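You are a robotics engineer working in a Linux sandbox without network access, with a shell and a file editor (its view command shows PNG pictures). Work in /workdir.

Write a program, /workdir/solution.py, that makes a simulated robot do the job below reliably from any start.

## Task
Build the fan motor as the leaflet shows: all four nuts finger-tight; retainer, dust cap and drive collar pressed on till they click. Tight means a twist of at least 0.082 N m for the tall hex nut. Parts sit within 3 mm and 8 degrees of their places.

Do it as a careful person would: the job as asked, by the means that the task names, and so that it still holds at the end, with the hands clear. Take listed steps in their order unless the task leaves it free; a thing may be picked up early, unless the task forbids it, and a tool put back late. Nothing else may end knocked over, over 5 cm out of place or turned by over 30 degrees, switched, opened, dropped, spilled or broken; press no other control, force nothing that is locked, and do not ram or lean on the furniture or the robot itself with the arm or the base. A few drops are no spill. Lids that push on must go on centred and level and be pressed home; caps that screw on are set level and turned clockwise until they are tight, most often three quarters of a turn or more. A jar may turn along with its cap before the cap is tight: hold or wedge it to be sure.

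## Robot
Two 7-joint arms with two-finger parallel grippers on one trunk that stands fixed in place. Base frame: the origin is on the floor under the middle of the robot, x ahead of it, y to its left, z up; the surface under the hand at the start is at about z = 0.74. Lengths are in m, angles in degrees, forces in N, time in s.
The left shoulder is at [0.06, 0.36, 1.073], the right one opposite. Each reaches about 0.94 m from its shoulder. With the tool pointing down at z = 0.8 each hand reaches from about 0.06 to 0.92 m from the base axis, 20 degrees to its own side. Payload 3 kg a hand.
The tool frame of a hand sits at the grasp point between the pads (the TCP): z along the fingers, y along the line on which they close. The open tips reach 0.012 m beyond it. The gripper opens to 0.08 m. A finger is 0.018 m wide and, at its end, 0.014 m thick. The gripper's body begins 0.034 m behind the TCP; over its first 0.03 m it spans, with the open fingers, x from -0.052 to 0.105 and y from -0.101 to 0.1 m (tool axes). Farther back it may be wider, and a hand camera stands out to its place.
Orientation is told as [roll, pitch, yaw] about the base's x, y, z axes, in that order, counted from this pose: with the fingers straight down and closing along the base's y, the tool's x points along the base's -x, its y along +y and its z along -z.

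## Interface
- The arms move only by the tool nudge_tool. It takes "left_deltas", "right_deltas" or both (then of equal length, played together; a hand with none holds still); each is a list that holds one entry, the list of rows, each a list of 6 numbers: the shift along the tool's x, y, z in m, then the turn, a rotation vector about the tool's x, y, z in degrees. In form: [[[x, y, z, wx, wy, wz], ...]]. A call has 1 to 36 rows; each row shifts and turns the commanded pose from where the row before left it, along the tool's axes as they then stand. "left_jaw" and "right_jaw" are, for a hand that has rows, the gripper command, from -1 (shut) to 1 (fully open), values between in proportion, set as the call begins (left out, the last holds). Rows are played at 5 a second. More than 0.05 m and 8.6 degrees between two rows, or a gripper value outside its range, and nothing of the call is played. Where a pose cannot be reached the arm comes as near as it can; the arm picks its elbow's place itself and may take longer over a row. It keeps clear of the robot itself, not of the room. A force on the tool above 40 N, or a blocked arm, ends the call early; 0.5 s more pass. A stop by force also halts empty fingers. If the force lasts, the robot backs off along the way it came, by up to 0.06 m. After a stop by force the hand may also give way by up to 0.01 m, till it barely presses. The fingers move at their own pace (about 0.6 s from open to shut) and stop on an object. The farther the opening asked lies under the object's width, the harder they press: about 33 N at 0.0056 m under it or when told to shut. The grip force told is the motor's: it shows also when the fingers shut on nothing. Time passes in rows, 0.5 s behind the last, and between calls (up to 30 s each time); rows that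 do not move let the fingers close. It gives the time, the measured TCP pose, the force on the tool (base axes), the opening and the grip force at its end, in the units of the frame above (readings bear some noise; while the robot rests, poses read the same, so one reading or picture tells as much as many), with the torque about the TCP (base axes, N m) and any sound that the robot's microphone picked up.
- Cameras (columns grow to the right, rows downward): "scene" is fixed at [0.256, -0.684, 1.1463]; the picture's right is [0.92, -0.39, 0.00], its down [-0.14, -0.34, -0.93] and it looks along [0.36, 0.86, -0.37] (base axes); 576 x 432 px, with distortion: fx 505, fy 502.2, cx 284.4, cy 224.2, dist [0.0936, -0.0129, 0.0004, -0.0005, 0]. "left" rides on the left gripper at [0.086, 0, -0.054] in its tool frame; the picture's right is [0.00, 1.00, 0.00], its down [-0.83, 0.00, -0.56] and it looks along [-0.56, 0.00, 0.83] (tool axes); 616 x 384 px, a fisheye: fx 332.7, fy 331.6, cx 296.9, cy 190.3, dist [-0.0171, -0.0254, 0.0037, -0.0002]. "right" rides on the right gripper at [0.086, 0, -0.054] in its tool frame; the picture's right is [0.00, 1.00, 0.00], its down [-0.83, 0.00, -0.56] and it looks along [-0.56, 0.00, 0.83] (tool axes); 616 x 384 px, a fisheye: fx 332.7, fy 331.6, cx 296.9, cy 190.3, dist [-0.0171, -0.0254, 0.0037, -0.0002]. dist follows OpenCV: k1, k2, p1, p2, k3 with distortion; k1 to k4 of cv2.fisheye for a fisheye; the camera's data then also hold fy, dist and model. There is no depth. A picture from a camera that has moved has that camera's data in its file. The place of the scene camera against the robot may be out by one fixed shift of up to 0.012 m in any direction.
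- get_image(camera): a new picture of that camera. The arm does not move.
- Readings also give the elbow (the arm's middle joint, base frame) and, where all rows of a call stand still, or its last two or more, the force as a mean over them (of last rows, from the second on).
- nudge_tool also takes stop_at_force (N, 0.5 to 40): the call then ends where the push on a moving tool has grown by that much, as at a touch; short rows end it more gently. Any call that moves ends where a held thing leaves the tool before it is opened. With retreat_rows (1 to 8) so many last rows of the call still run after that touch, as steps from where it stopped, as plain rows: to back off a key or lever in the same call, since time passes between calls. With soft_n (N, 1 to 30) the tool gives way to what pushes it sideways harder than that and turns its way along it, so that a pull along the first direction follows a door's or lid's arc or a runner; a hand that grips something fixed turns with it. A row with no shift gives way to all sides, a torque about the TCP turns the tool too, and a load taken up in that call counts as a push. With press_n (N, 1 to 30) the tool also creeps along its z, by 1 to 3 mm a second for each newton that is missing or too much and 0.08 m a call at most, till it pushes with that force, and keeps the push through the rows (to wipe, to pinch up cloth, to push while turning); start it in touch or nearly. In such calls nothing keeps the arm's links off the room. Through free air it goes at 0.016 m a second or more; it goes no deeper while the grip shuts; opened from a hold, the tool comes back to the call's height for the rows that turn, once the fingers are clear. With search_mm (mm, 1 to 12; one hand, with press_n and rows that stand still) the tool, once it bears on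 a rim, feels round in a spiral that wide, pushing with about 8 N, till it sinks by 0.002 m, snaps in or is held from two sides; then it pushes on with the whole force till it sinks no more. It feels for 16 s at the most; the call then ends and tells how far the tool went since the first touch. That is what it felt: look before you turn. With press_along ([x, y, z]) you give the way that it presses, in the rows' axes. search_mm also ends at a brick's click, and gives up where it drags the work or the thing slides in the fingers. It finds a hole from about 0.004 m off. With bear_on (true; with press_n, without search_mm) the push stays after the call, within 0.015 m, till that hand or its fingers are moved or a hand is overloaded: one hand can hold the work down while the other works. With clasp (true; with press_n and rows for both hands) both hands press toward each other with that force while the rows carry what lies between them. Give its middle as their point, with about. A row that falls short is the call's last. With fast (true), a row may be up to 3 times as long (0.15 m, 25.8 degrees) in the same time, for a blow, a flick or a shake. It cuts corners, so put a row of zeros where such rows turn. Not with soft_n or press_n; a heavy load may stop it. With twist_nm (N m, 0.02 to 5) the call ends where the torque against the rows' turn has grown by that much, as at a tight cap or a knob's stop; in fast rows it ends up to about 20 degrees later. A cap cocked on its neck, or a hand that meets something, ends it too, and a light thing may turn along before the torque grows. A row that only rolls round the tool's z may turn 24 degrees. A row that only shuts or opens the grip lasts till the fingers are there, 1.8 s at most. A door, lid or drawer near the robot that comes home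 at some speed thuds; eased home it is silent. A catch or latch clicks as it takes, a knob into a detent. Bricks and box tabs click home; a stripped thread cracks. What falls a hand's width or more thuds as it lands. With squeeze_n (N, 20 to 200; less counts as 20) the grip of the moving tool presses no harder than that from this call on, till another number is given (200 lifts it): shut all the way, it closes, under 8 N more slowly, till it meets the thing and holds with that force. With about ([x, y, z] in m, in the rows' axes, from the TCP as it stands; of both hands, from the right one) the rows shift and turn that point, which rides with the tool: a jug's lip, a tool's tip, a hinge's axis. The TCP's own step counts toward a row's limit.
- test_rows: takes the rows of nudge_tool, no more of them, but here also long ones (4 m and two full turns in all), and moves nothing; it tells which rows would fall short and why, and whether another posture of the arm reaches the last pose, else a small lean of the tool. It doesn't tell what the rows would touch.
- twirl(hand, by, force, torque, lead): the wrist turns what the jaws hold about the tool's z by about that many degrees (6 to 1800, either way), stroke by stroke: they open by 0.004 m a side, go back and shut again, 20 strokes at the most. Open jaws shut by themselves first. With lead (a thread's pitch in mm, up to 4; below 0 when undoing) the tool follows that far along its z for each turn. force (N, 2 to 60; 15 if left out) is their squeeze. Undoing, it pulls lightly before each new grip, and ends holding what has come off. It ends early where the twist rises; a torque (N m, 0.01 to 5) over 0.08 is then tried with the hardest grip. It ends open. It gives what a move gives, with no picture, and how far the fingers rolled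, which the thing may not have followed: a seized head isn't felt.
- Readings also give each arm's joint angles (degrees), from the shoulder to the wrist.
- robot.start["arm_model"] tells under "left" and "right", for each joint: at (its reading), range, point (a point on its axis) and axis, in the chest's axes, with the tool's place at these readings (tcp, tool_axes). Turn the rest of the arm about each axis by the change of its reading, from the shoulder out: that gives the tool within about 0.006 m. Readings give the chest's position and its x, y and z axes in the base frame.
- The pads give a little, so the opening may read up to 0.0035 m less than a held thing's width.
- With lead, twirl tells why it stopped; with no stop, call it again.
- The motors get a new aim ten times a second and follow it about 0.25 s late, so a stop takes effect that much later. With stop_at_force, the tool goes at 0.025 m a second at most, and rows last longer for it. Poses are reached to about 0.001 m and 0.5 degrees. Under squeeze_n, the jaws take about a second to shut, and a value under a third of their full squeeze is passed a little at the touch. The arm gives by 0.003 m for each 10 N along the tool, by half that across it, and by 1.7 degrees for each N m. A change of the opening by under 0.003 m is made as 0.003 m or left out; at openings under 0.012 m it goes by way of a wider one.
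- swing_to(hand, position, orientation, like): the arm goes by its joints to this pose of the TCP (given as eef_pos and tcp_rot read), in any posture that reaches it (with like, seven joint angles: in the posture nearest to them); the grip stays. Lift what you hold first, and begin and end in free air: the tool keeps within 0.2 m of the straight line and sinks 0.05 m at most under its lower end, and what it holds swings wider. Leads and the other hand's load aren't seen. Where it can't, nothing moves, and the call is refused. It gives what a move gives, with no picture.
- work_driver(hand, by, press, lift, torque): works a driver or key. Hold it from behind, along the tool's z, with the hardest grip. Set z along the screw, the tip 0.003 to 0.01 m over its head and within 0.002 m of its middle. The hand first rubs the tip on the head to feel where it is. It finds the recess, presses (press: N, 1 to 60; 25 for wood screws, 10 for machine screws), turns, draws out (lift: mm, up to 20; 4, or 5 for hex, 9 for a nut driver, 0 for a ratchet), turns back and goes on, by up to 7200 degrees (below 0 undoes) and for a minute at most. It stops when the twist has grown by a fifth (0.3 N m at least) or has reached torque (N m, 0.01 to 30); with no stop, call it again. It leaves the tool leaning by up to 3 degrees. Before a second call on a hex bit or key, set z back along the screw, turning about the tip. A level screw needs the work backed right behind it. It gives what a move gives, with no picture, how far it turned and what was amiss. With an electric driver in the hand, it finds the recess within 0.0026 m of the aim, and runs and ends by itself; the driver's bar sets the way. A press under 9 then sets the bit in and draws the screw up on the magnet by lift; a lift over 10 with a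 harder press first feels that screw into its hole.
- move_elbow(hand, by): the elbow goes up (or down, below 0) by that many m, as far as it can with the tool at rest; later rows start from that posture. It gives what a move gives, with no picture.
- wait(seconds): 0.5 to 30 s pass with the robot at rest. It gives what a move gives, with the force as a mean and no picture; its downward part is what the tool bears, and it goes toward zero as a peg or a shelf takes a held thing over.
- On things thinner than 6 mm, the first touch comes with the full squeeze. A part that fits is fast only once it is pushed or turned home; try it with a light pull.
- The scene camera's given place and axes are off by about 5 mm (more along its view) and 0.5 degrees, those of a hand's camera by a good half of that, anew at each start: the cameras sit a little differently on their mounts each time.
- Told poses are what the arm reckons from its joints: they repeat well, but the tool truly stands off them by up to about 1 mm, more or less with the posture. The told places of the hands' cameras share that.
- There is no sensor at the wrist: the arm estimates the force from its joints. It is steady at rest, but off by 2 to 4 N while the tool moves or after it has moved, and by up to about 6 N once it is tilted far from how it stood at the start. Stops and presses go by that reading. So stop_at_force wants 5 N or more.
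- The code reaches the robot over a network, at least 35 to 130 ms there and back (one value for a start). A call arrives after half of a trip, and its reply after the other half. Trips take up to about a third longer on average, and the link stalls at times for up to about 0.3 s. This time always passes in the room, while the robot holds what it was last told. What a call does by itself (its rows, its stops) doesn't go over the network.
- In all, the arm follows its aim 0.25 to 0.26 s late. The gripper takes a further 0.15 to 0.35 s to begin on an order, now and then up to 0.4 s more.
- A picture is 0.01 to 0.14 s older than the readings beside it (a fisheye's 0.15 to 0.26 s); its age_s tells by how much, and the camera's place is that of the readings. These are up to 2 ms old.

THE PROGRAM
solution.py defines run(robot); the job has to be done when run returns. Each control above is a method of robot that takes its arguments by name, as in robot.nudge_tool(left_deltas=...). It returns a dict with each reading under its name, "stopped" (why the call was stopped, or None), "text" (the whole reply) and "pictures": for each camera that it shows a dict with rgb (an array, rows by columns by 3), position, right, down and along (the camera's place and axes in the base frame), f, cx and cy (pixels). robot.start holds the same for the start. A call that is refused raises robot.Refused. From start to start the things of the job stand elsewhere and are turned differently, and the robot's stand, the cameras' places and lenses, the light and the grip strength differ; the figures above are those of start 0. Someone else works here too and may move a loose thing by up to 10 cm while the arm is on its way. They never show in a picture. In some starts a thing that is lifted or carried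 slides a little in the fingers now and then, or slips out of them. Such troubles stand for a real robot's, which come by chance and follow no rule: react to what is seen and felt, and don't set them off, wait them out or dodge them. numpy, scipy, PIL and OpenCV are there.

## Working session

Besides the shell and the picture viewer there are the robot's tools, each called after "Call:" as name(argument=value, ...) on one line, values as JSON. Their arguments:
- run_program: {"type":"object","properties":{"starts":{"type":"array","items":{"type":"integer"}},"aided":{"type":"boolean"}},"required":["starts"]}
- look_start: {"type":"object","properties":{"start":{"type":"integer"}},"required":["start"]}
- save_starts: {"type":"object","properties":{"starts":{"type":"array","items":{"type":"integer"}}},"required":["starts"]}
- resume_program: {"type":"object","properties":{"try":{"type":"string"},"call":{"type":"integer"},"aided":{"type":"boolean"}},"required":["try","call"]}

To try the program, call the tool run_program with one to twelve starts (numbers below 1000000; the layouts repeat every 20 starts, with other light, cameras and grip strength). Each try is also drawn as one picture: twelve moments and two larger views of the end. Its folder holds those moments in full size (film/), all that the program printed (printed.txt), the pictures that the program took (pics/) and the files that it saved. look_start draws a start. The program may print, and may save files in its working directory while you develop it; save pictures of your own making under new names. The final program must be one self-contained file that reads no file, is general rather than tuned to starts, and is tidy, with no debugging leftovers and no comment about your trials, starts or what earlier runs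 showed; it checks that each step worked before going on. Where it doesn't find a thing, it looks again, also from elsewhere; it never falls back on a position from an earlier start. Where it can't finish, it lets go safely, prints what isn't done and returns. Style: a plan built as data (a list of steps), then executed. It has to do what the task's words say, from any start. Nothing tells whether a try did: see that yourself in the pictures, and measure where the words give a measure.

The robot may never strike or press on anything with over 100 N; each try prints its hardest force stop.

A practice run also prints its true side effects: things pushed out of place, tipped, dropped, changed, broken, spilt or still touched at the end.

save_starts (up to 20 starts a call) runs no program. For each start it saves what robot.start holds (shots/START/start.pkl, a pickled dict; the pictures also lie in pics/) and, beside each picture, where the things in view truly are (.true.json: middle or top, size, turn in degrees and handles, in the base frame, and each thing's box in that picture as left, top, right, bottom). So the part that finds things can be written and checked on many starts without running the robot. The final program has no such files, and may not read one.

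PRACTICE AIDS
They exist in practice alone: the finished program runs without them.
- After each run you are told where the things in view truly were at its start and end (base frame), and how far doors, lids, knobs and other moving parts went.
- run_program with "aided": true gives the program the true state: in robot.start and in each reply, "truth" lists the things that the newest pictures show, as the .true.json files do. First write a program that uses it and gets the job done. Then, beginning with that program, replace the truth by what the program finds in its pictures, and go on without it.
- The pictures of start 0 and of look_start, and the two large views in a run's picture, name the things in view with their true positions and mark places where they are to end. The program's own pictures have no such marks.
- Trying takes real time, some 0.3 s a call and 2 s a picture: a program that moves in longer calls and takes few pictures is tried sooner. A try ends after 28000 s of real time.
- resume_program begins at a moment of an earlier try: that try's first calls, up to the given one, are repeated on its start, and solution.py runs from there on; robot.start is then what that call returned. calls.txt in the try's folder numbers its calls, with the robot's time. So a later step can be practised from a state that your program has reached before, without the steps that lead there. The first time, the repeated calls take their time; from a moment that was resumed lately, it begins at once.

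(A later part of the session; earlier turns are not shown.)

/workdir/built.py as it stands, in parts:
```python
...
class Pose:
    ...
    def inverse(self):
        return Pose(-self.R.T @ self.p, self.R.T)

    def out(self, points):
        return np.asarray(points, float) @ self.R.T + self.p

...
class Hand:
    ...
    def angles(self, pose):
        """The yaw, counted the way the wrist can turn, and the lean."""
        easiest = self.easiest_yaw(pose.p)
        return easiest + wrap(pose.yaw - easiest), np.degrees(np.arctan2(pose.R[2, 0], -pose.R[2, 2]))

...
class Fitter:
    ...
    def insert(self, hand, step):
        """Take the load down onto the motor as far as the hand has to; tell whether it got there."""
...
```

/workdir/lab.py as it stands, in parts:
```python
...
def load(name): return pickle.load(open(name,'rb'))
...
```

Call:
run_program(starts=[127,128,129,114,117,119,116,113,111,102,103,104], aided=false)

```text
start 127: the program ran to its end; ended at 2208 s after 1360 calls; force stops 0; side effects: none; picture: runs/039_start127/film.png
truly, at the start (base frame, m): bronze bush middle [0.68, 0.201, 0.755], turned 64.0 degrees; felt ring middle [0.445, 0.487, 0.752], turned -99.0 degrees; bronze bush middle [0.572, 0.185, 0.755], turned 134.0 degrees; felt ring middle [0.649, -0.03, 0.752], turned -150.0 degrees; wound stator middle [0.539, 0.287, 0.765], turned 142.0 degrees; motor rotor middle [0.513, 0.361, 0.801], turned 12.0 degrees; thrust washer middle [0.447, 0.4, 0.757], turned -90.0 degrees; shaft spacer middle [0.406, 0.34, 0.755], turned 129.0 degrees; front end bell middle [0.577, -0.05, 0.762], turned -90.0 degrees; stud sleeve middle [0.704, 0.113, 0.757], turned -18.0 degrees; stud sleeve middle [0.386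, 0.055, 0.757], turned 73.0 degrees; stud sleeve middle [0.408, -0.182, 0.757], turned 110.0 degrees; stud sleeve middle [0.493, -0.013, 0.757], turned 23.0 degrees; bush retainer middle [0.634, 0.429, 0.753], turned -71.0 degrees; tall hex nut middle [0.673, -0.255, 0.754], turned -132.0 degrees; tall hex nut middle [0.666, -0.097, 0.754], turned -16.0 degrees
truly, at the end (base frame, m): wound stator middle [0.588, 0.102, 0.781], turned 88.0 degrees; motor rotor middle [0.587, 0.102, 0.806], turned 12.0 degrees; thrust washer middle [0.587, 0.103, 0.792], turned -92.0 degrees; shaft spacer middle [0.588, 0.103, 0.801], turned 126.0 degrees; front end bell middle [0.587, 0.102, 0.815], turned -92.0 degrees; stud sleeve middle [0.611, 0.125, 0.799], turned 10.0 degrees; stud sleeve middle [0.609, 0.079, 0.799], turned 68.0 degrees; stud sleeve middle [0.566, 0.126, 0.799], turned 109.0 degrees; stud sleeve middle [0.564, 0.08, 0.799], turned 21.0 degrees; tall hex nut middle [0.61, 0.079, 0.82], turned -18.0 degrees; tall hex nut middle [0.611, 0.125, 0.82], turned -40.0 degrees; tall hex nut middle [0.564, 0.08, 0.82], turned 19.0 degrees; tall hex nut middle [0.565, 0.126, 0.82], turned 103.0 degrees; dust cap middle [0.587, 0.102, 0.825], turned -37.0 degrees; drive collar middle [0.587, 0.102, 0.836], turned -85.0 degrees; purple plug middle [0.643, 0.591, 0.746], turned 90.0 degrees
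The motor is built.

start 128: the program ran to its end; ended at 2167 s after 1376 calls; force stops 0; side effects: none; picture: runs/039_start128/film.png
truly, at the start (base frame, m): bronze bush middle [0.527, 0.014, 0.755], turned -179.0 degrees; felt ring middle [0.567, 0.347, 0.752], turned -105.0 degrees; bronze bush middle [0.574, -0.3, 0.755], turned -146.0 degrees; felt ring middle [0.381, 0.095, 0.752], turned -61.0 degrees; wound stator middle [0.505, 0.15, 0.765], turned -165.0 degrees; motor rotor middle [0.684, 0.248, 0.801], turned 8.0 degrees; thrust washer middle [0.447, 0.35, 0.757], turned -90.0 degrees; shaft spacer middle [0.368, 0.336, 0.747], turned -1.0 degrees; front end bell middle [0.577, -0.1, 0.762], turned -90.0 degrees; stud sleeve middle [0.709, -0.107, 0.757], turned -152.0 degrees; stud sleeve middle [0.691, -0.007, 0.757], turned -133.0 degrees; stud sleeve middle [0.66, -0.248, 0.757], turned -21.0 degrees; stud sleeve middle [0.678, 0.066, 0.757], turned -20.0 degrees; bush retainer middle [0.43, 0.411, 0.753], turned -153.0 degrees; tall hex nut middle [0.496, -0.255, 0.754], turned 128.0 degrees; tall hex nut middle [0.454, -0.339, 0.754], turned 180.0 degrees
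truly, at the end (base frame, m): wound stator middle [0.584, 0.049, 0.781], turned 173.0 degrees; motor rotor middle [0.584, 0.048, 0.806], turned 3.0 degrees; thrust washer middle [0.585, 0.049, 0.792], turned -101.0 degrees; shaft spacer middle [0.585, 0.049, 0.801], turned -8.0 degrees; front end bell middle [0.584, 0.049, 0.815], turned -97.0 degrees; stud sleeve middle [0.604, 0.023, 0.799], turned -161.0 degrees; stud sleeve middle [0.559, 0.029, 0.799], turned -140.0 degrees; stud sleeve middle [0.565, 0.075, 0.799], turned -93.0 degrees; tall hex nut middle [0.604, 0.023, 0.82], turned -76.0 degrees; tall hex nut middle [0.565, 0.075, 0.82], turned -74.0 degrees; tall hex nut middle [0.559, 0.029, 0.82], turned -160.0 degrees; tall hex nut middle [0.61, 0.069, 0.82], turned 19.0 degrees; dust cap middle [0.584, 0.049, 0.825], turned 46.0 degrees; drive collar middle [0.584, 0.048, 0.836], turned 56.0 degrees; purple plug middle [0.643, 0.541, 0.746], turned 90.0 degrees; red plug middle [0.643, 0.583, 0.746], turned 90.0 degrees
The motor is built.

start 129: the program ran to its end; ended at 2133 s after 1322 calls; force stops 0; side effects: none; picture: runs/039_start129/film.png
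truly, at the start (base frame, m): bronze bush middle [0.412, 0.317, 0.747], turned 95.0 degrees; felt ring middle [0.752, 0.291, 0.752], turned 68.0 degrees; bronze bush middle [0.548, 0.213, 0.755], turned 9.0 degrees; felt ring middle [0.481, 0.099, 0.752], turned -167.0 degrees; wound stator middle [0.445, 0.021, 0.765], turned 31.0 degrees; motor rotor middle [0.612, 0.295, 0.801], turned -158.0 degrees; thrust washer middle [0.497, 0.4, 0.757], turned -90.0 degrees; shaft spacer middle [0.602, 0.193, 0.755], turned 117.0 degrees; front end bell middle [0.627, -0.05, 0.762], turned -90.0 degrees; stud sleeve middle [0.665, -0.243, 0.757], turned -109.0 degrees; stud sleeve middle [0.501, -0.206, 0.757], turned 126.0 degrees; stud sleeve middle [0.556, -0.053, 0.757], turned -20.0 degrees; stud sleeve middle [0.509, 0.044, 0.757], turned -115.0 degrees; bush retainer middle [0.736, 0.108, 0.753], turned 42.0 degrees; tall hex nut middle [0.79, 0.007, 0.746], turned -97.0 degrees; tall hex nut middle [0.757, -0.099, 0.754], turned 90.0 degrees
truly, at the end (base frame, m): bronze bush middle [0.637, 0.104, 0.821], turned 96.0 degrees; felt ring middle [0.637, 0.105, 0.822], turned 62.0 degrees; wound stator middle [0.637, 0.104, 0.781], turned -5.0 degrees; motor rotor middle [0.637, 0.104, 0.806], turned -165.0 degrees; thrust washer middle [0.637, 0.105, 0.792], turned -95.0 degrees; shaft spacer middle [0.637, 0.105, 0.801], turned 143.0 degrees; front end bell middle [0.637, 0.104, 0.815], turned -95.0 degrees; stud sleeve middle [0.616, 0.129, 0.799], turned -115.0 degrees; stud sleeve middle [0.657, 0.079, 0.799], turned 120.0 degrees; stud sleeve middle [0.612, 0.083, 0.799], turned -26.0 degrees; stud sleeve middle [0.661, 0.125, 0.799], turned -120.0 degrees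; tall hex nut middle [0.662, 0.125, 0.82], turned -40.0 degrees; tall hex nut middle [0.658, 0.079, 0.82], turned -136.0 degrees; tall hex nut middle [0.616, 0.129, 0.82], turned -72.0 degrees; tall hex nut middle [0.612, 0.083, 0.82], turned 141.0 degrees; dust cap middle [0.637, 0.104, 0.825], turned -110.0 degrees
The motor is built.

start 114: the program ran to its end; ended at 2138 s after 1356 calls; force stops 0; side effects: none; picture: runs/039_start114/film.png
truly, at the start (base frame, m): bronze bush middle [0.733, 0.295, 0.755], turned -11.0 degrees; felt ring middle [0.513, 0.434, 0.752], turned 104.0 degrees; bronze bush middle [0.793, -0.248, 0.746], turned -84.0 degrees; felt ring middle [0.506, 0.059, 0.752], turned 61.0 degrees; wound stator middle [0.662, 0.195, 0.765], turned -105.0 degrees; motor rotor middle [0.69, 0.365, 0.801], turned -112.0 degrees; thrust washer middle [0.497, 0.35, 0.757], turned -90.0 degrees; shaft spacer middle [0.437, 0.119, 0.755], turned 102.0 degrees; front end bell middle [0.627, -0.1, 0.762], turned -90.0 degrees; stud sleeve middle [0.534, -0.096, 0.757], turned -30.0 degrees; stud sleeve middle [0.438, -0.134, 0.757], turned -87.0 degrees; stud sleeve middle [0.454, -0.321, 0.757], turned 148.0 degrees; stud sleeve middle [0.691, -0.008, 0.757], turned -40.0 degrees; bush retainer middle [0.743, 0.059, 0.753], turned -107.0 degrees; tall hex nut middle [0.695, -0.063, 0.754], turned 36.0 degrees; tall hex nut middle [0.742, -0.305, 0.754], turned -70.0 degrees
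truly, at the end (base frame, m): wound stator middle [0.633, 0.053, 0.781], turned -91.0 degrees; motor rotor middle [0.633, 0.053, 0.806], turned -112.0 degrees; shaft spacer middle [0.633, 0.053, 0.801], turned 90.0 degrees; front end bell middle [0.633, 0.053, 0.815], turned -91.0 degrees; stud sleeve middle [0.611, 0.03, 0.799], turned -30.0 degrees; stud sleeve middle [0.656, 0.029, 0.799], turned -88.0 degrees; stud sleeve middle [0.611, 0.076, 0.799], turned 147.0 degrees; stud sleeve middle [0.657, 0.075, 0.799], turned -39.0 degrees; tall hex nut middle [0.657, 0.075, 0.82], turned -36.0 degrees; tall hex nut middle [0.611, 0.076, 0.82], turned 54.0 degrees; tall hex nut middle [0.656, 0.029, 0.82], turned 111.0 degrees; tall hex nut middle [0.61, 0.03, 0.82], turned -152.0 degrees; dust cap middle [0.633, 0.053, 0.825], turned 58.0 degrees; drive collar middle [0.633, 0.053, 0.836], turned 16.0 degrees; purple plug middle [0.693, 0.541, 0.746], turned 90.0 degrees; red plug middle [0.693, 0.583, 0.746], turned 90.0 degrees
The motor is built.

start 117: the program ran to its end; ended at 2485 s after 1655 calls; force stops 0; side effects: none; picture: runs/039_start117/film.png
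truly, at the start (base frame, m): bronze bush middle [0.641, 0.34, 0.755], turned -16.0 degrees; felt ring middle [0.432, 0.429, 0.752], turned -143.0 degrees; bronze bush middle [0.507, -0.093, 0.755], turned 131.0 degrees; felt ring middle [0.701, -0.275, 0.752], turned 154.0 degrees; wound stator middle [0.534, 0.182, 0.765], turned 178.0 degrees; motor rotor middle [0.657, 0.154, 0.801], turned 34.0 degrees; thrust washer middle [0.447, 0.35, 0.757], turned -90.0 degrees; shaft spacer middle [0.445, 0.211, 0.755], turned -116.0 degrees; front end bell middle [0.577, -0.1, 0.762], turned -90.0 degrees; stud sleeve middle [0.449, -0.045, 0.757], turned -179.0 degrees; stud sleeve middle [0.501, 0.113, 0.757], turned -154.0 degrees; stud sleeve middle [0.5, -0.266, 0.757], turned 66.0 degrees; stud sleeve middle [0.498, -0.173, 0.757], turned -160.0 degrees; bush retainer middle [0.402, 0.126, 0.753], turned 149.0 degrees; tall hex nut middle [0.445, -0.163, 0.754], turned 6.0 degrees; tall hex nut middle [0.682, -0.051, 0.754], turned -166.0 degrees
truly, at the end (base frame, m): bronze bush middle [0.642, 0.34, 0.755], turned -16.0 degrees; felt ring middle [0.433, 0.429, 0.752], turned -143.0 degrees; wound stator middle [0.591, 0.048, 0.781], turned 174.0 degrees; motor rotor middle [0.59, 0.048, 0.806], turned 28.0 degrees; thrust washer middle [0.59, 0.048, 0.792], turned -96.0 degrees; shaft spacer middle [0.591, 0.048, 0.801], turned -123.0 degrees; front end bell middle [0.59, 0.048, 0.815], turned -96.0 degrees; stud sleeve middle [0.565, 0.027, 0.799], turned 176.0 degrees; stud sleeve middle [0.57, 0.073, 0.799], turned 61.0 degrees; stud sleeve middle [0.61, 0.023, 0.799], turned -165.0 degrees; tall hex nut middle [0.544, -0.095, 0.754], turned 128.0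 degrees; tall hex nut middle [0.616, 0.068, 0.82], turned -41.0 degrees; tall hex nut middle [0.565, 0.027, 0.82], turned -102.0 degrees; tall hex nut middle [0.611, 0.022, 0.82], turned -76.0 degrees; dust cap middle [0.704, 0.022, 0.753], turned 127.0 degrees; drive collar middle [0.511, 0.04, 0.753], turned -49.0 degrees
Stopped: no nut could be taken. Not done: nut, bush, felt ring, cap, collar.

start 119: the program ran to its end; ended at 2433 s after 1497 calls; force stops 0; side effects: none; picture: runs/039_start119/film.png
truly, at the start (base frame, m): bronze bush middle [0.571, 0.089, 0.755], turned -145.0 degrees; felt ring middle [0.711, 0.35, 0.752], turned 82.0 degrees; bronze bush middle [0.535, 0.249, 0.755], turned -95.0 degrees; felt ring middle [0.423, 0.208, 0.751], turned -119.0 degrees; wound stator middle [0.441, 0.131, 0.765], turned -21.0 degrees; motor rotor middle [0.463, 0.515, 0.801], turned -43.0 degrees; thrust washer middle [0.497, 0.45, 0.757], turned -90.0 degrees; shaft spacer middle [0.657, 0.391, 0.755], turned 18.0 degrees; front end bell middle [0.627, 0.0, 0.762], turned -90.0 degrees; stud sleeve middle [0.465, 0.023, 0.757], turned -113.0 degrees; stud sleeve middle [0.663, -0.188, 0.757], turned 129.0 degrees; stud sleeve middle [0.767, 0.089, 0.757], turned -54.0 degrees; stud sleeve middle [0.56, -0.143, 0.757], turned 134.0 degrees; bush retainer middle [0.455, 0.342, 0.753], turned -51.0 degrees; tall hex nut middle [0.791, -0.033, 0.746], turned -62.0 degrees; tall hex nut middle [0.714, 0.169, 0.754], turned 155.0 degrees
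truly, at the end (base frame, m): bronze bush middle [0.634, 0.146, 0.821], turned -103.0 degrees; felt ring middle [0.634, 0.146, 0.822], turned -86.0 degrees; wound stator middle [0.634, 0.146, 0.781], turned -3.0 degrees; motor rotor middle [0.634, 0.146, 0.806], turned -48.0 degrees; shaft spacer middle [0.634, 0.147, 0.801], turned 15.0 degrees; front end bell middle [0.634, 0.146, 0.815], turned -93.0 degrees; stud sleeve middle [0.611, 0.124, 0.799], turned -115.0 degrees; stud sleeve middle [0.656, 0.122, 0.799], turned 126.0 degrees; stud sleeve middle [0.613, 0.17, 0.799], turned 126.0 degrees; tall hex nut middle [0.657, 0.122, 0.82], turned 42.0 degrees; tall hex nut middle [0.659, 0.168, 0.82], turned -158.0 degrees; tall hex nut middle [0.613, 0.17, 0.82], turned -75.0 degrees; tall hex nut middle [0.611, 0.124, 0.82], turned 141.0 degrees; dust cap middle [0.634, 0.146, 0.825], turned 41.0 degrees; drive collar middle [0.634, 0.146, 0.836], turned 59.0 degrees; purple plug middle [0.693, 0.641, 0.746], turned 90.0 degrees
The motor is built.

start 116: the program ran to its end; ended at 2642 s after 1653 calls; force stops 0; side effects: none; picture: runs/039_start116/film.png
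truly, at the start (base frame, m): bronze bush middle [0.552, 0.237, 0.755], turned -37.0 degrees; felt ring middle [0.504, 0.427, 0.752], turned -106.0 degrees; bronze bush middle [0.441, 0.22, 0.755], turned -143.0 degrees; felt ring middle [0.729, -0.04, 0.752], turned 90.0 degrees; wound stator middle [0.732, 0.121, 0.765], turned -76.0 degrees; motor rotor middle [0.621, 0.344, 0.801], turned -170.0 degrees; thrust washer middle [0.497, 0.35, 0.757], turned -90.0 degrees; shaft spacer middle [0.512, 0.285, 0.755], turned -16.0 degrees; front end bell middle [0.627, -0.1, 0.762], turned -90.0 degrees; stud sleeve middle [0.543, 0.071, 0.757], turned -83.0 degrees; stud sleeve middle [0.746, -0.076, 0.757], turned 143.0 degrees; stud sleeve middle [0.42, -0.271, 0.749], turned -78.0 degrees; stud sleeve middle [0.74, 0.019, 0.757], turned 130.0 degrees; bush retainer middle [0.716, 0.334, 0.753], turned 43.0 degrees; tall hex nut middle [0.555, -0.009, 0.754], turned -156.0 degrees; tall hex nut middle [0.439, -0.176, 0.754], turned -71.0 degrees
truly, at the end (base frame, m): felt ring middle [0.637, 0.048, 0.822], turned -110.0 degrees; bronze bush middle [0.637, 0.048, 0.821], turned -151.0 degrees; wound stator middle [0.637, 0.048, 0.781], turned -93.0 degrees; motor rotor middle [0.637, 0.048, 0.806], turned -169.0 degrees; shaft spacer middle [0.637, 0.047, 0.801], turned -22.0 degrees; front end bell middle [0.637, 0.048, 0.815], turned -93.0 degrees; stud sleeve middle [0.659, 0.024, 0.799], turned 141.0 degrees; stud sleeve middle [0.615, 0.072, 0.799], turned -26.0 degrees; stud sleeve middle [0.613, 0.026, 0.799], turned 108.0 degrees; tall hex nut middle [0.661, 0.07, 0.82], turned -98.0 degrees; tall hex nut middle [0.613, 0.026, 0.82], turned -36.0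 degrees; tall hex nut middle [0.659, 0.024, 0.82], turned -131.0 degrees; tall hex nut middle [0.615, 0.072, 0.82], turned 172.0 degrees; dust cap middle [0.637, 0.048, 0.825], turned 32.0 degrees; drive collar middle [0.637, 0.048, 0.836], turned -28.0 degrees; purple plug middle [0.693, 0.541, 0.746], turned 90.0 degrees
The motor is built.

start 113: the program ran to its end; ended at 2103 s after 1301 calls; force stops 0; side effects: none; picture: runs/039_start113/film.png
truly, at the start (base frame, m): bronze bush middle [0.526, 0.178, 0.755], turned 158.0 degrees; felt ring middle [0.416, -0.093, 0.752], turned 135.0 degrees; bronze bush middle [0.4, 0.102, 0.755], turned -6.0 degrees; felt ring middle [0.405, 0.064, 0.752], turned 156.0 degrees; wound stator middle [0.621, 0.097, 0.765], turned -111.0 degrees; motor rotor middle [0.494, -0.109, 0.801], turned -128.0 degrees; thrust washer middle [0.447, 0.25, 0.757], turned -90.0 degrees; shaft spacer middle [0.404, 0.01, 0.755], turned 61.0 degrees; front end bell middle [0.577, -0.2, 0.762], turned -90.0 degrees; stud sleeve middle [0.511, 0.073, 0.757], turned 146.0 degrees; stud sleeve middle [0.422, -0.326, 0.757], turned 70.0 degrees; stud sleeve middle [0.603, -0.422, 0.757], turned -162.0 degrees; stud sleeve middle [0.705, -0.109, 0.757], turned -24.0 degrees; bush retainer middle [0.503, 0.036, 0.753], turned 5.0 degrees; tall hex nut middle [0.461, -0.039, 0.754], turned -162.0 degrees; tall hex nut middle [0.508, -0.182, 0.754], turned 13.0 degrees
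truly, at the end (base frame, m): bronze bush middle [0.585, -0.049, 0.821], turned 32.0 degrees; felt ring middle [0.584, -0.049, 0.822], turned 154.0 degrees; wound stator middle [0.585, -0.049, 0.781], turned -93.0 degrees; motor rotor middle [0.584, -0.049, 0.806], turned -134.0 degrees; thrust washer middle [0.585, -0.05, 0.792], turned -92.0 degrees; shaft spacer middle [0.585, -0.049, 0.801], turned 58.0 degrees; front end bell middle [0.584, -0.049, 0.815], turned -93.0 degrees; stud sleeve middle [0.561, -0.071, 0.799], turned 145.0 degrees; stud sleeve middle [0.606, -0.073, 0.799], turned 66.0 degrees; stud sleeve middle [0.563, -0.025, 0.799], turned -162.0 degrees; stud sleeve middle [0.609, -0.027, 0.799], turned -27.0 degrees; tall hex nut middle [0.609, -0.028, 0.82], turned -98.0 degrees; tall hex nut middle [0.561, -0.071, 0.82], turned 81.0 degrees; tall hex nut middle [0.607, -0.073, 0.82], turned -137.0 degrees; tall hex nut middle [0.563, -0.025, 0.82], turned -133.0 degrees; dust cap middle [0.584, -0.049, 0.825], turned 160.0 degrees
The motor is built.

start 111: the program ran to its end; ended at 2180 s after 1310 calls; force stops 0; side effects: none; picture: runs/039_start111/film.png
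truly, at the start (base frame, m): bronze bush middle [0.75, 0.044, 0.755], turned -38.0 degrees; felt ring middle [0.438, 0.16, 0.752], turned 46.0 degrees; bronze bush middle [0.545, 0.009, 0.755], turned 132.0 degrees; felt ring middle [0.444, 0.224, 0.752], turned -80.0 degrees; wound stator middle [0.554, 0.293, 0.765], turned -134.0 degrees; motor rotor middle [0.622, 0.552, 0.793], turned 52.0 degrees; thrust washer middle [0.497, 0.45, 0.757], turned -90.0 degrees; shaft spacer middle [0.529, 0.224, 0.755], turned 133.0 degrees; front end bell middle [0.627, 0.0, 0.762], turned -90.0 degrees; stud sleeve middle [0.748, 0.14, 0.757], turned -23.0 degrees; stud sleeve middle [0.509, -0.016, 0.757], turned 99.0 degrees; stud sleeve middle [0.71, 0.092, 0.757], turned 66.0 degrees; stud sleeve middle [0.537, 0.104, 0.757], turned -10.0 degrees; bush retainer middle [0.603, 0.468, 0.753], turned -88.0 degrees; tall hex nut middle [0.416, -0.204, 0.746], turned 92.0 degrees; tall hex nut middle [0.612, -0.187, 0.754], turned -4.0 degrees
truly, at the end (base frame, m): bronze bush middle [0.632, 0.154, 0.821], turned 123.0 degrees; felt ring middle [0.632, 0.154, 0.822], turned -85.0 degrees; wound stator middle [0.632, 0.154, 0.781], turned -97.0 degrees; motor rotor middle [0.632, 0.154, 0.806], turned 44.0 degrees; thrust washer middle [0.632, 0.154, 0.792], turned -98.0 degrees; shaft spacer middle [0.632, 0.154, 0.801], turned 125.0 degrees; front end bell middle [0.632, 0.154, 0.815], turned -97.0 degrees; stud sleeve middle [0.652, 0.129, 0.799], turned -60.0 degrees; stud sleeve middle [0.613, 0.18, 0.799], turned 89.0 degrees; stud sleeve middle [0.657, 0.174, 0.799], turned 59.0 degrees; stud sleeve middle [0.607, 0.133, 0.799], turned -17.0 degrees; tall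 hex nut middle [0.612, 0.179, 0.82], turned -71.0 degrees; tall hex nut middle [0.607, 0.134, 0.82], turned 22.0 degrees; tall hex nut middle [0.653, 0.128, 0.82], turned 49.0 degrees; tall hex nut middle [0.658, 0.174, 0.82], turned 78.0 degrees; dust cap middle [0.632, 0.154, 0.825], turned 151.0 degrees
The motor is built.

start 102: the program ran to its end; ended at 5318 s after 2975 calls; force stops 0; side effects: none; picture: runs/039_start102/film.png
truly, at the start (base frame, m): bronze bush middle [0.789, -0.034, 0.755], turned -96.0 degrees; felt ring middle [0.514, 0.035, 0.752], turned -98.0 degrees; bronze bush middle [0.597, -0.133, 0.755], turned 33.0 degrees; felt ring middle [0.568, -0.448, 0.749], turned -73.0 degrees; wound stator middle [0.8, -0.211, 0.765], turned 140.0 degrees; motor rotor middle [0.889, 0.072, 0.753], turned 85.0 degrees; thrust washer middle [0.547, 0.25, 0.757], turned -90.0 degrees; shaft spacer middle [0.693, 0.335, 0.755], turned -144.0 degrees; front end bell middle [0.677, -0.2, 0.762], turned -90.0 degrees; stud sleeve middle [0.795, -0.089, 0.757], turned -52.0 degrees; stud sleeve middle [0.805, -0.281, 0.757], turned -158.0 degrees; stud sleeve middle [0.729, -0.247, 0.757], turned 16.0 degrees; stud sleeve middle [0.763, -0.409, 0.757], turned 12.0 degrees; bush retainer middle [0.756, 0.013, 0.753], turned -131.0 degrees; tall hex nut middle [0.657, -0.427, 0.754], turned -109.0 degrees; tall hex nut middle [0.57, -0.345, 0.754], turned 31.0 degrees
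truly, at the end (base frame, m): bronze bush middle [0.597, -0.133, 0.755], turned 33.0 degrees; felt ring middle [0.568, -0.448, 0.749], turned -73.0 degrees; wound stator middle [0.688, -0.049, 0.781], turned 180.0 degrees; motor rotor middle [0.673, 0.018, 0.778], turned 120.0 degrees; thrust washer middle [0.547, 0.25, 0.757], turned -90.0 degrees; shaft spacer middle [0.693, 0.335, 0.755], turned -144.0 degrees; front end bell middle [0.677, -0.2, 0.762], turned -90.0 degrees; stud sleeve middle [0.795, -0.089, 0.757], turned -52.0 degrees; stud sleeve middle [0.805, -0.281, 0.757], turned -158.0 degrees; stud sleeve middle [0.729, -0.247, 0.757], turned 16.0 degrees; stud sleeve middle [0.763, -0.409, 0.757], turned 12.0 degrees; bush retainer middle [0.687, -0.049, 0.765], turned -132.0 degrees; tall hex nut middle [0.657, -0.427, 0.754], turned -109.0 degrees; tall hex nut middle [0.57, -0.345, 0.754], turned 31.0 degrees; tall hex nut middle [0.76, -0.304, 0.754], turned -128.0 degrees; tall hex nut middle [0.58, -0.217, 0.754], turned -43.0 degrees
Stopped: no rotor could be taken. Not done: rotor, washer, spacer, sleeve, sleeve, sleeve, sleeve, bell, nut, nut, nut, nut, bush, felt ring, cap, collar.

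start 103: the program ran to its end; ended at 2482 s after 1646 calls; force stops 0; side effects: none; picture: runs/039_start103/film.png
truly, at the start (base frame, m): bronze bush middle [0.531, 0.345, 0.755], turned -117.0 degrees; felt ring middle [0.782, 0.357, 0.752], turned -28.0 degrees; bronze bush middle [0.624, 0.33, 0.755], turned -102.0 degrees; felt ring middle [0.699, -0.105, 0.752], turned -1.0 degrees; wound stator middle [0.806, 0.232, 0.765], turned -155.0 degrees; motor rotor middle [0.801, 0.098, 0.801], turned 44.0 degrees; thrust washer middle [0.547, 0.45, 0.757], turned -90.0 degrees; shaft spacer middle [0.463, 0.436, 0.746], turned -95.0 degrees; front end bell middle [0.677, 0.0, 0.762], turned -90.0 degrees; stud sleeve middle [0.841, 0.169, 0.749], turned -65.0 degrees; stud sleeve middle [0.754, 0.116, 0.757], turned 31.0 degrees; stud sleeve middle [0.799, -0.022, 0.757], turned 122.0 degrees; stud sleeve middle [0.609, -0.215, 0.757], turned -137.0 degrees; bush retainer middle [0.709, 0.338, 0.753], turned 165.0 degrees; tall hex nut middle [0.584, -0.118, 0.754], turned -31.0 degrees; tall hex nut middle [0.841, -0.058, 0.746], turned 37.0 degrees
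truly, at the end (base frame, m): wound stator middle [0.68, 0.154, 0.781], turned 180.0 degrees; motor rotor middle [0.681, 0.154, 0.806], turned 45.0 degrees; shaft spacer middle [0.681, 0.154, 0.801], turned -68.0 degrees; front end bell middle [0.68, 0.154, 0.815], turned -90.0 degrees; stud sleeve middle [0.657, 0.131, 0.799], turned 29.0 degrees; stud sleeve middle [0.703, 0.131, 0.799], turned 121.0 degrees; stud sleeve middle [0.657, 0.177, 0.799], turned -136.0 degrees; tall hex nut middle [0.657, 0.131, 0.82], turned 24.0 degrees; tall hex nut middle [0.658, 0.177, 0.82], turned -10.0 degrees; tall hex nut middle [0.704, 0.177, 0.82], turned -38.0 degrees; tall hex nut middle [0.703, 0.131, 0.82], turned -11.0 degrees; dust cap middle [0.68, 0.154, 0.825], turned -126.0 degrees; drive collar middle [0.681, 0.154, 0.836], turned 77.0 degrees; purple plug middle [0.743, 0.641, 0.746], turned 90.0 degrees; red plug middle [0.743, 0.683, 0.746], turned 90.0 degrees
The motor is built.

start 104: the program ran to its end; ended at 2358 s after 1478 calls; force stops 0; side effects: none; picture: runs/039_start104/film.png
truly, at the start (base frame, m): bronze bush middle [0.715, 0.059, 0.755], turned 165.0 degrees; felt ring middle [0.576, 0.226, 0.752], turned -106.0 degrees; bronze bush middle [0.495, 0.129, 0.755], turned -167.0 degrees; felt ring middle [0.452, -0.001, 0.752], turned 138.0 degrees; wound stator middle [0.488, -0.135, 0.765], turned 1.0 degrees; motor rotor middle [0.772, 0.05, 0.801], turned -29.0 degrees; thrust washer middle [0.497, 0.3, 0.757], turned -90.0 degrees; shaft spacer middle [0.58, 0.032, 0.755], turned -108.0 degrees; front end bell middle [0.627, -0.15, 0.762], turned -90.0 degrees; stud sleeve middle [0.552, 0.166,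 0.757], turned -129.0 degrees; stud sleeve middle [0.791, -0.066, 0.749], turned 65.0 degrees; stud sleeve middle [0.621, -0.388, 0.757], turned -142.0 degrees; stud sleeve middle [0.706, -0.016, 0.757], turned -2.0 degrees; bush retainer middle [0.483, 0.082, 0.753], turned -39.0 degrees; tall hex nut middle [0.617, -0.208, 0.754], turned -79.0 degrees; tall hex nut middle [0.76, -0.01, 0.754], turned 18.0 degrees
truly, at the end (base frame, m): felt ring middle [0.632, 0.001, 0.822], turned -110.0 degrees; bronze bush middle [0.632, 0.002, 0.821], turned -174.0 degrees; wound stator middle [0.631, 0.001, 0.781], turned -5.0 degrees; motor rotor middle [0.632, 0.002, 0.806], turned -34.0 degrees; thrust washer middle [0.632, 0.001, 0.792], turned -95.0 degrees; front end bell middle [0.632, 0.002, 0.815], turned 175.0 degrees; stud sleeve middle [0.607, -0.019, 0.799], turned -133.0 degrees; stud sleeve middle [0.652, -0.023, 0.799], turned 62.0 degrees; stud sleeve middle [0.611, 0.026, 0.799], turned -149.0 degrees; stud sleeve middle [0.656, 0.023, 0.799], turned -7.0 degrees; tall hex nut middle [0.653, -0.024, 0.82], turned -134.0 degrees; tall hex nut middle [0.607, -0.02, 0.82], turned 81.0 degrees; tall hex nut middle [0.657, 0.022, 0.82], turned 22.0 degrees; tall hex nut middle [0.611, 0.026, 0.82], turned -133.0 degrees; dust cap middle [0.632, 0.002, 0.825], turned -162.0 degrees; drive collar middle [0.632, 0.002, 0.836], turned 138.0 degrees
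The motor is built.
```

```bash
cd /workdir; sort -k2 -n v/mem039.log | tail -1; pkill -f mem039 ; pkill -f 'seq 1 1500'; cat > t36.py <<'E'
"""timeline of a tidy run: where each picture was taken"""
import sys,glob,json,numpy as np
sys.path.insert(0,'/workdir'); import solution as S,pickle
class FR: start=pickle.load(open('shots/0/start.pkl','rb'))
H={n:S.Hand(FR,n) for n in('left','right')}
d,a,b=sys.argv[1],int(sys.argv[2]),int(sys.argv[3]); out=[]
for f in sorted(glob.glob(f'runs/{d}/pics/*.json'),key=lambda f:int(f.split('/')[-1].split('_')[0])):
    n,name=f.split('/')[-1][:-5].split('_'); n=int(n)
    if not a<=n<=b or name not in H: continue
    j=json.load(open(f)); p=S.Pose(1000*np.array(j['position']),S.Rotation.from_matrix(np.c_[j['right'],j['down'],j['along']]).as_matrix())*H[name].told_mount.inverse()
    y,l=H[name].angles(p)
    if abs(p.p[2]-900)<2.5 and round(l) in(0,10,20):
        if out and out[-1].endswith('~'): continue
        out.append(f'{n}~'); continue
    out.append(f'{n}{name[0]}({p.p[0]:.0f},{p.p[1]:.0f},{p.p[2]:.0f}|{y:.0f},{l:.0f})')
print(' '.join(out))
E
python t36.py 039_start117 1250 9999; echo; python t36.py 039_start102 330 1150
```

```text
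08:49:44 2638 1346
1250~ 1273l(433,428,813|-59,0) 1278l(432,429,813|10,-0) 1283l(432,429,813|81,0) 1290r(543,-96,814|-41,0) 1295r(544,-96,814|29,-0) 1304r(544,-94,814|99,-0) 1307~ 1357l(432,428,812|-60,0) 1362l(432,429,812|10,-0) 1367l(432,429,812|80,-0) 1375r(542,-96,815|-41,-0) 1380r(544,-96,814|29,0) 1385r(544,-95,814|99,-0) 1388~ 1439l(433,428,812|-60,0) 1445l(433,429,811|10,-0) 1451l(433,429,811|80,0) 1460r(543,-96,814|-41,0) 1465r(544,-96,813|29,-0) 1470r(544,-94,813|98,0) 1473~ 1523l(432,428,812|-60,0) 1528l(432,429,812|10,0) 1533l(431,429,812|80,0) 1541r(542,-96,814|-41,-0) 1546r(543,-96,813|28,-0) 1554r(544,-95,814|98,-0) 1557~ 1607l(433,428,813|-59,0) 1612l(432,428,812|10,0) 1617l(432,428,813|80,-0) 1626r(542,-97,815|-41,0) 1631r(544,-97,814|29,0) 1636r(544,-95,814|99,0) 1639~ 1689l(432,430,811|-60,0) 1695l(433,430,812|10,-0) 1701l(432,430,812|80,-0) 1709r(543,-96,814|-41,0) 1714r(544,-96,814|29,-0) 1719r(544,-95,814|98,0)

333r(806,-280,817|76,-0) 342l(826,87,819|-90,-25) 348l(827,86,817|-20,-25) 358l(827,88,818|50,-25) 368r(796,-87,818|-49,-0) 373r(797,-87,818|20,0) 378r(797,-86,818|90,-0) 389l(755,14,812|-96,0) 395l(756,14,812|-27,-0) 401l(756,14,812|43,0) 407l(789,-32,823|-20,-20) 412l(786,-34,767|-20,-20) 417l(787,-34,807|-20,-20) 432l(651,90,823|0,0) 436l(650,89,768|0,-0) 439l(650,89,807|0,0) 443l(686,-49,855|0,0) 446l(686,-50,781|0,0) 455l(686,-50,884|0,-0) 460l(514,35,818|0,-0) 465l(513,34,763|0,-0) 468l(513,35,802|0,-0) 472l(686,-50,850|0,-0) 476l(686,-51,785|0,-0) 485l(686,-50,884|1,-0) 490l(755,13,818|0,0) 495l(756,13,763|0,0) 498l(755,12,804|0,0) 502l(687,-50,852|0,0) 505l(687,-51,787|0,0) 520l(687,-50,884|0,-0) 527r(800,-210,830|-39,0) 532r(800,-211,774|-40,0) 537r(800,-212,813|-41,0) 541r(688,-50,860|-0,-0) 545r(688,-49,845|-1,-0) 554r(688,-49,886|-1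,-0) 561l(860,74,819|-4,-25) 565l(860,73,765|-3,-25) 568l(860,74,805|-3,-25) 584l(732,107,817|-183,-5) 588l(727,107,817|-184,-5) 592l(728,107,762|-184,-5) 596l(729,107,802|-184,-5) 611~ 670r(677,-200,818|-55,-0) 675r(678,-200,819|14,-0) 680r(678,-198,818|85,0) 688l(656,89,824|-94,-0) 693l(656,89,824|-25,0) 698l(657,89,824|46,0) 705r(566,-447,811|-80,0) 710r(567,-447,810|-10,-0) 715r(568,-446,811|60,0) 722l(692,335,814|-72,0) 728l(692,336,814|-2,-0) 733l(692,336,814|68,-0) 743r(655,-427,814|-76,0) 748r(655,-427,815|-6,0) 753r(656,-426,814|63,0) 758r(794,-89,818|-50,-0) 763r(796,-89,817|20,0) 769r(796,-88,818|90,-0) 775r(804,-282,818|-64,0) 781r(805,-281,818|6,0) 786r(805,-280,818|76,-0) 792r(762,-408,817|-74,0) 797r(763,-409,817|-4,-0) 802r(764,-408,817|66,0) 807r(580,-216,814|-55,-0) 813r(582,-216,815|15,-0) 818r(581,-215,815|85,0) 824r(759,-304,813|-66,0) 829r(760,-304,813|5,0) 834r(760,-304,814|74,0) 840r(517,-73,813|-38,-0) 845r(518,-72,813|32,-0) 850r(518,-71,813|102,0) 855r(728,-247,817|-60,-0) 860r(729,-247,818|9,-0) 865r(730,-246,817|80,0) 871r(569,-345,814|-68,0) 876r(570,-345,814|2,-0) 881r(571,-344,814|71,0) 889l(659,88,828|-5,0) 893l(658,88,773|-4,0) 897l(656,88,813|-4,0) 911l(692,91,818|-180,-5) 915l(696,89,817|-181,-5) 919l(697,89,762|-181,-5) 923l(696,90,802|-180,-5) 941~ 946l(672,110,845|0,-0) 949l(672,111,884|0,-0) 955~ 1008l(675,37,826|-98,-0) 1014l(675,37,826|-28,-0) 1020l(675,37,826|42,-0) 1029r(565,-447,811|-80,-0) 1034r(566,-448,811|-10,0) 1042r(568,-447,811|60,-0) 1049l(693,335,814|-72,-0) 1054l(693,335,814|-3,-0) 1060l(693,335,815|68,-0) 1071r(795,-90,817|-50,0) 1076r(797,-90,818|20,-0) 1081r(796,-88,818|90,0) 1086r(761,-409,818|-74,0) 1091r(763,-409,818|-4,-0) 1096r(763,-408,818|66,-0) 1101r(758,-305,815|-66,0) 1106r(759,-304,815|4,-0) 1111r(760,-303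,815|75,-0) 1117r(804,-282,819|-64,0) 1124r(805,-282,818|6,0) 1129r(805,-281,818|76,-0) 1134r(654,-428,815|-77,-0) 1139r(656,-428,815|-6,-0) 1144r(657,-427,815|64,0) 1149r(578,-217,815|-54,0)
```

View /workdir/runs/039_start102/film.png

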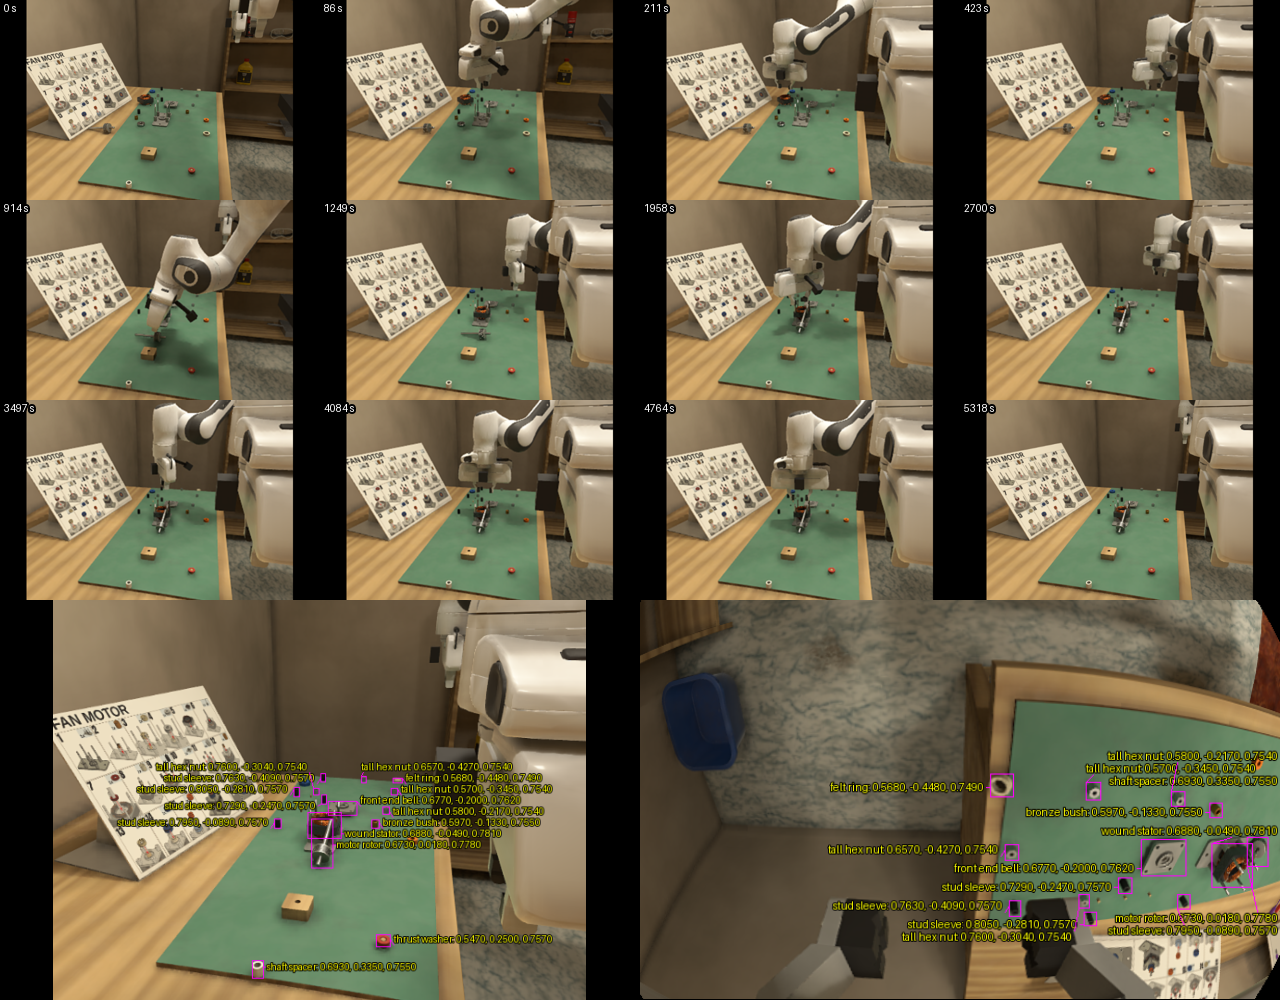

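```bash
cd /workdir && cat > t37.py <<'E'
import sys,glob,cv2,numpy as np
d=sys.argv[1]; ims=[]
for n in sys.argv[2:]:
    f=glob.glob(f'runs/{d}/pics/{int(n):03d}_*.png')[0]; im=cv2.imread(f); cv2.putText(im,n,(8,24),0,.8,(0,255,255),2); ims.append(im)
while len(ims)%3: ims.append(0*ims[0])
cv2.imwrite('x.png',np.vstack([np.hstack(ims[k:k+3]) for k in range(0,len(ims),3)]))
E
python t37.py 039_start117 1290 1295 1304 && cp x.png y.png; python t37.py 039_start102 568 584 588 592 596 897 911 919 923 941 946 949; python t36.py 039_start102 605 615;  python t36.py 039_start102 935 945; sed -n '515,560p' runs/039_start102/calls.txt | awk '{printf "%s:%s:%s ", $1,$2,substr($4,1,3)}'
```

```text
611~
941~
515:890.2:nud 516:892.8:nud 517:894.2:nud 518:894.4:get 519:896.4:nud 520:898.6:nud 521:898.8:get 522:899.1:tes 523:899.6:tes 524:900.9:nud 525:902.9:nud 526:904.5:nud 527:906.5:nud 528:909.1:nud 529:910.3:nud 530:912.3:nud 531:913.9:nud 532:914.4:tes 533:920.0:nud 534:921.2:nud 535:922.4:nud 536:922.5:get 537:923.1:tes 538:923.9:nud 539:925.1:nud 540:925.3:get 541:926.1:nud 542:928.7:nud 543:930.1:nud 544:930.3:get 545:931.8:nud 546:933.8:nud 547:936.0:nud 548:936.1:get 549:936.5:tes 550:936.6:tes 551:937.9:nud 552:940.7:nud 553:941.9:nud 554:943.9:nud 555:946.5:nud 556:947.5:nud 557:949.6:nud 558:951.2:nud 559:951.3:tes 560:952.2:nud 
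```

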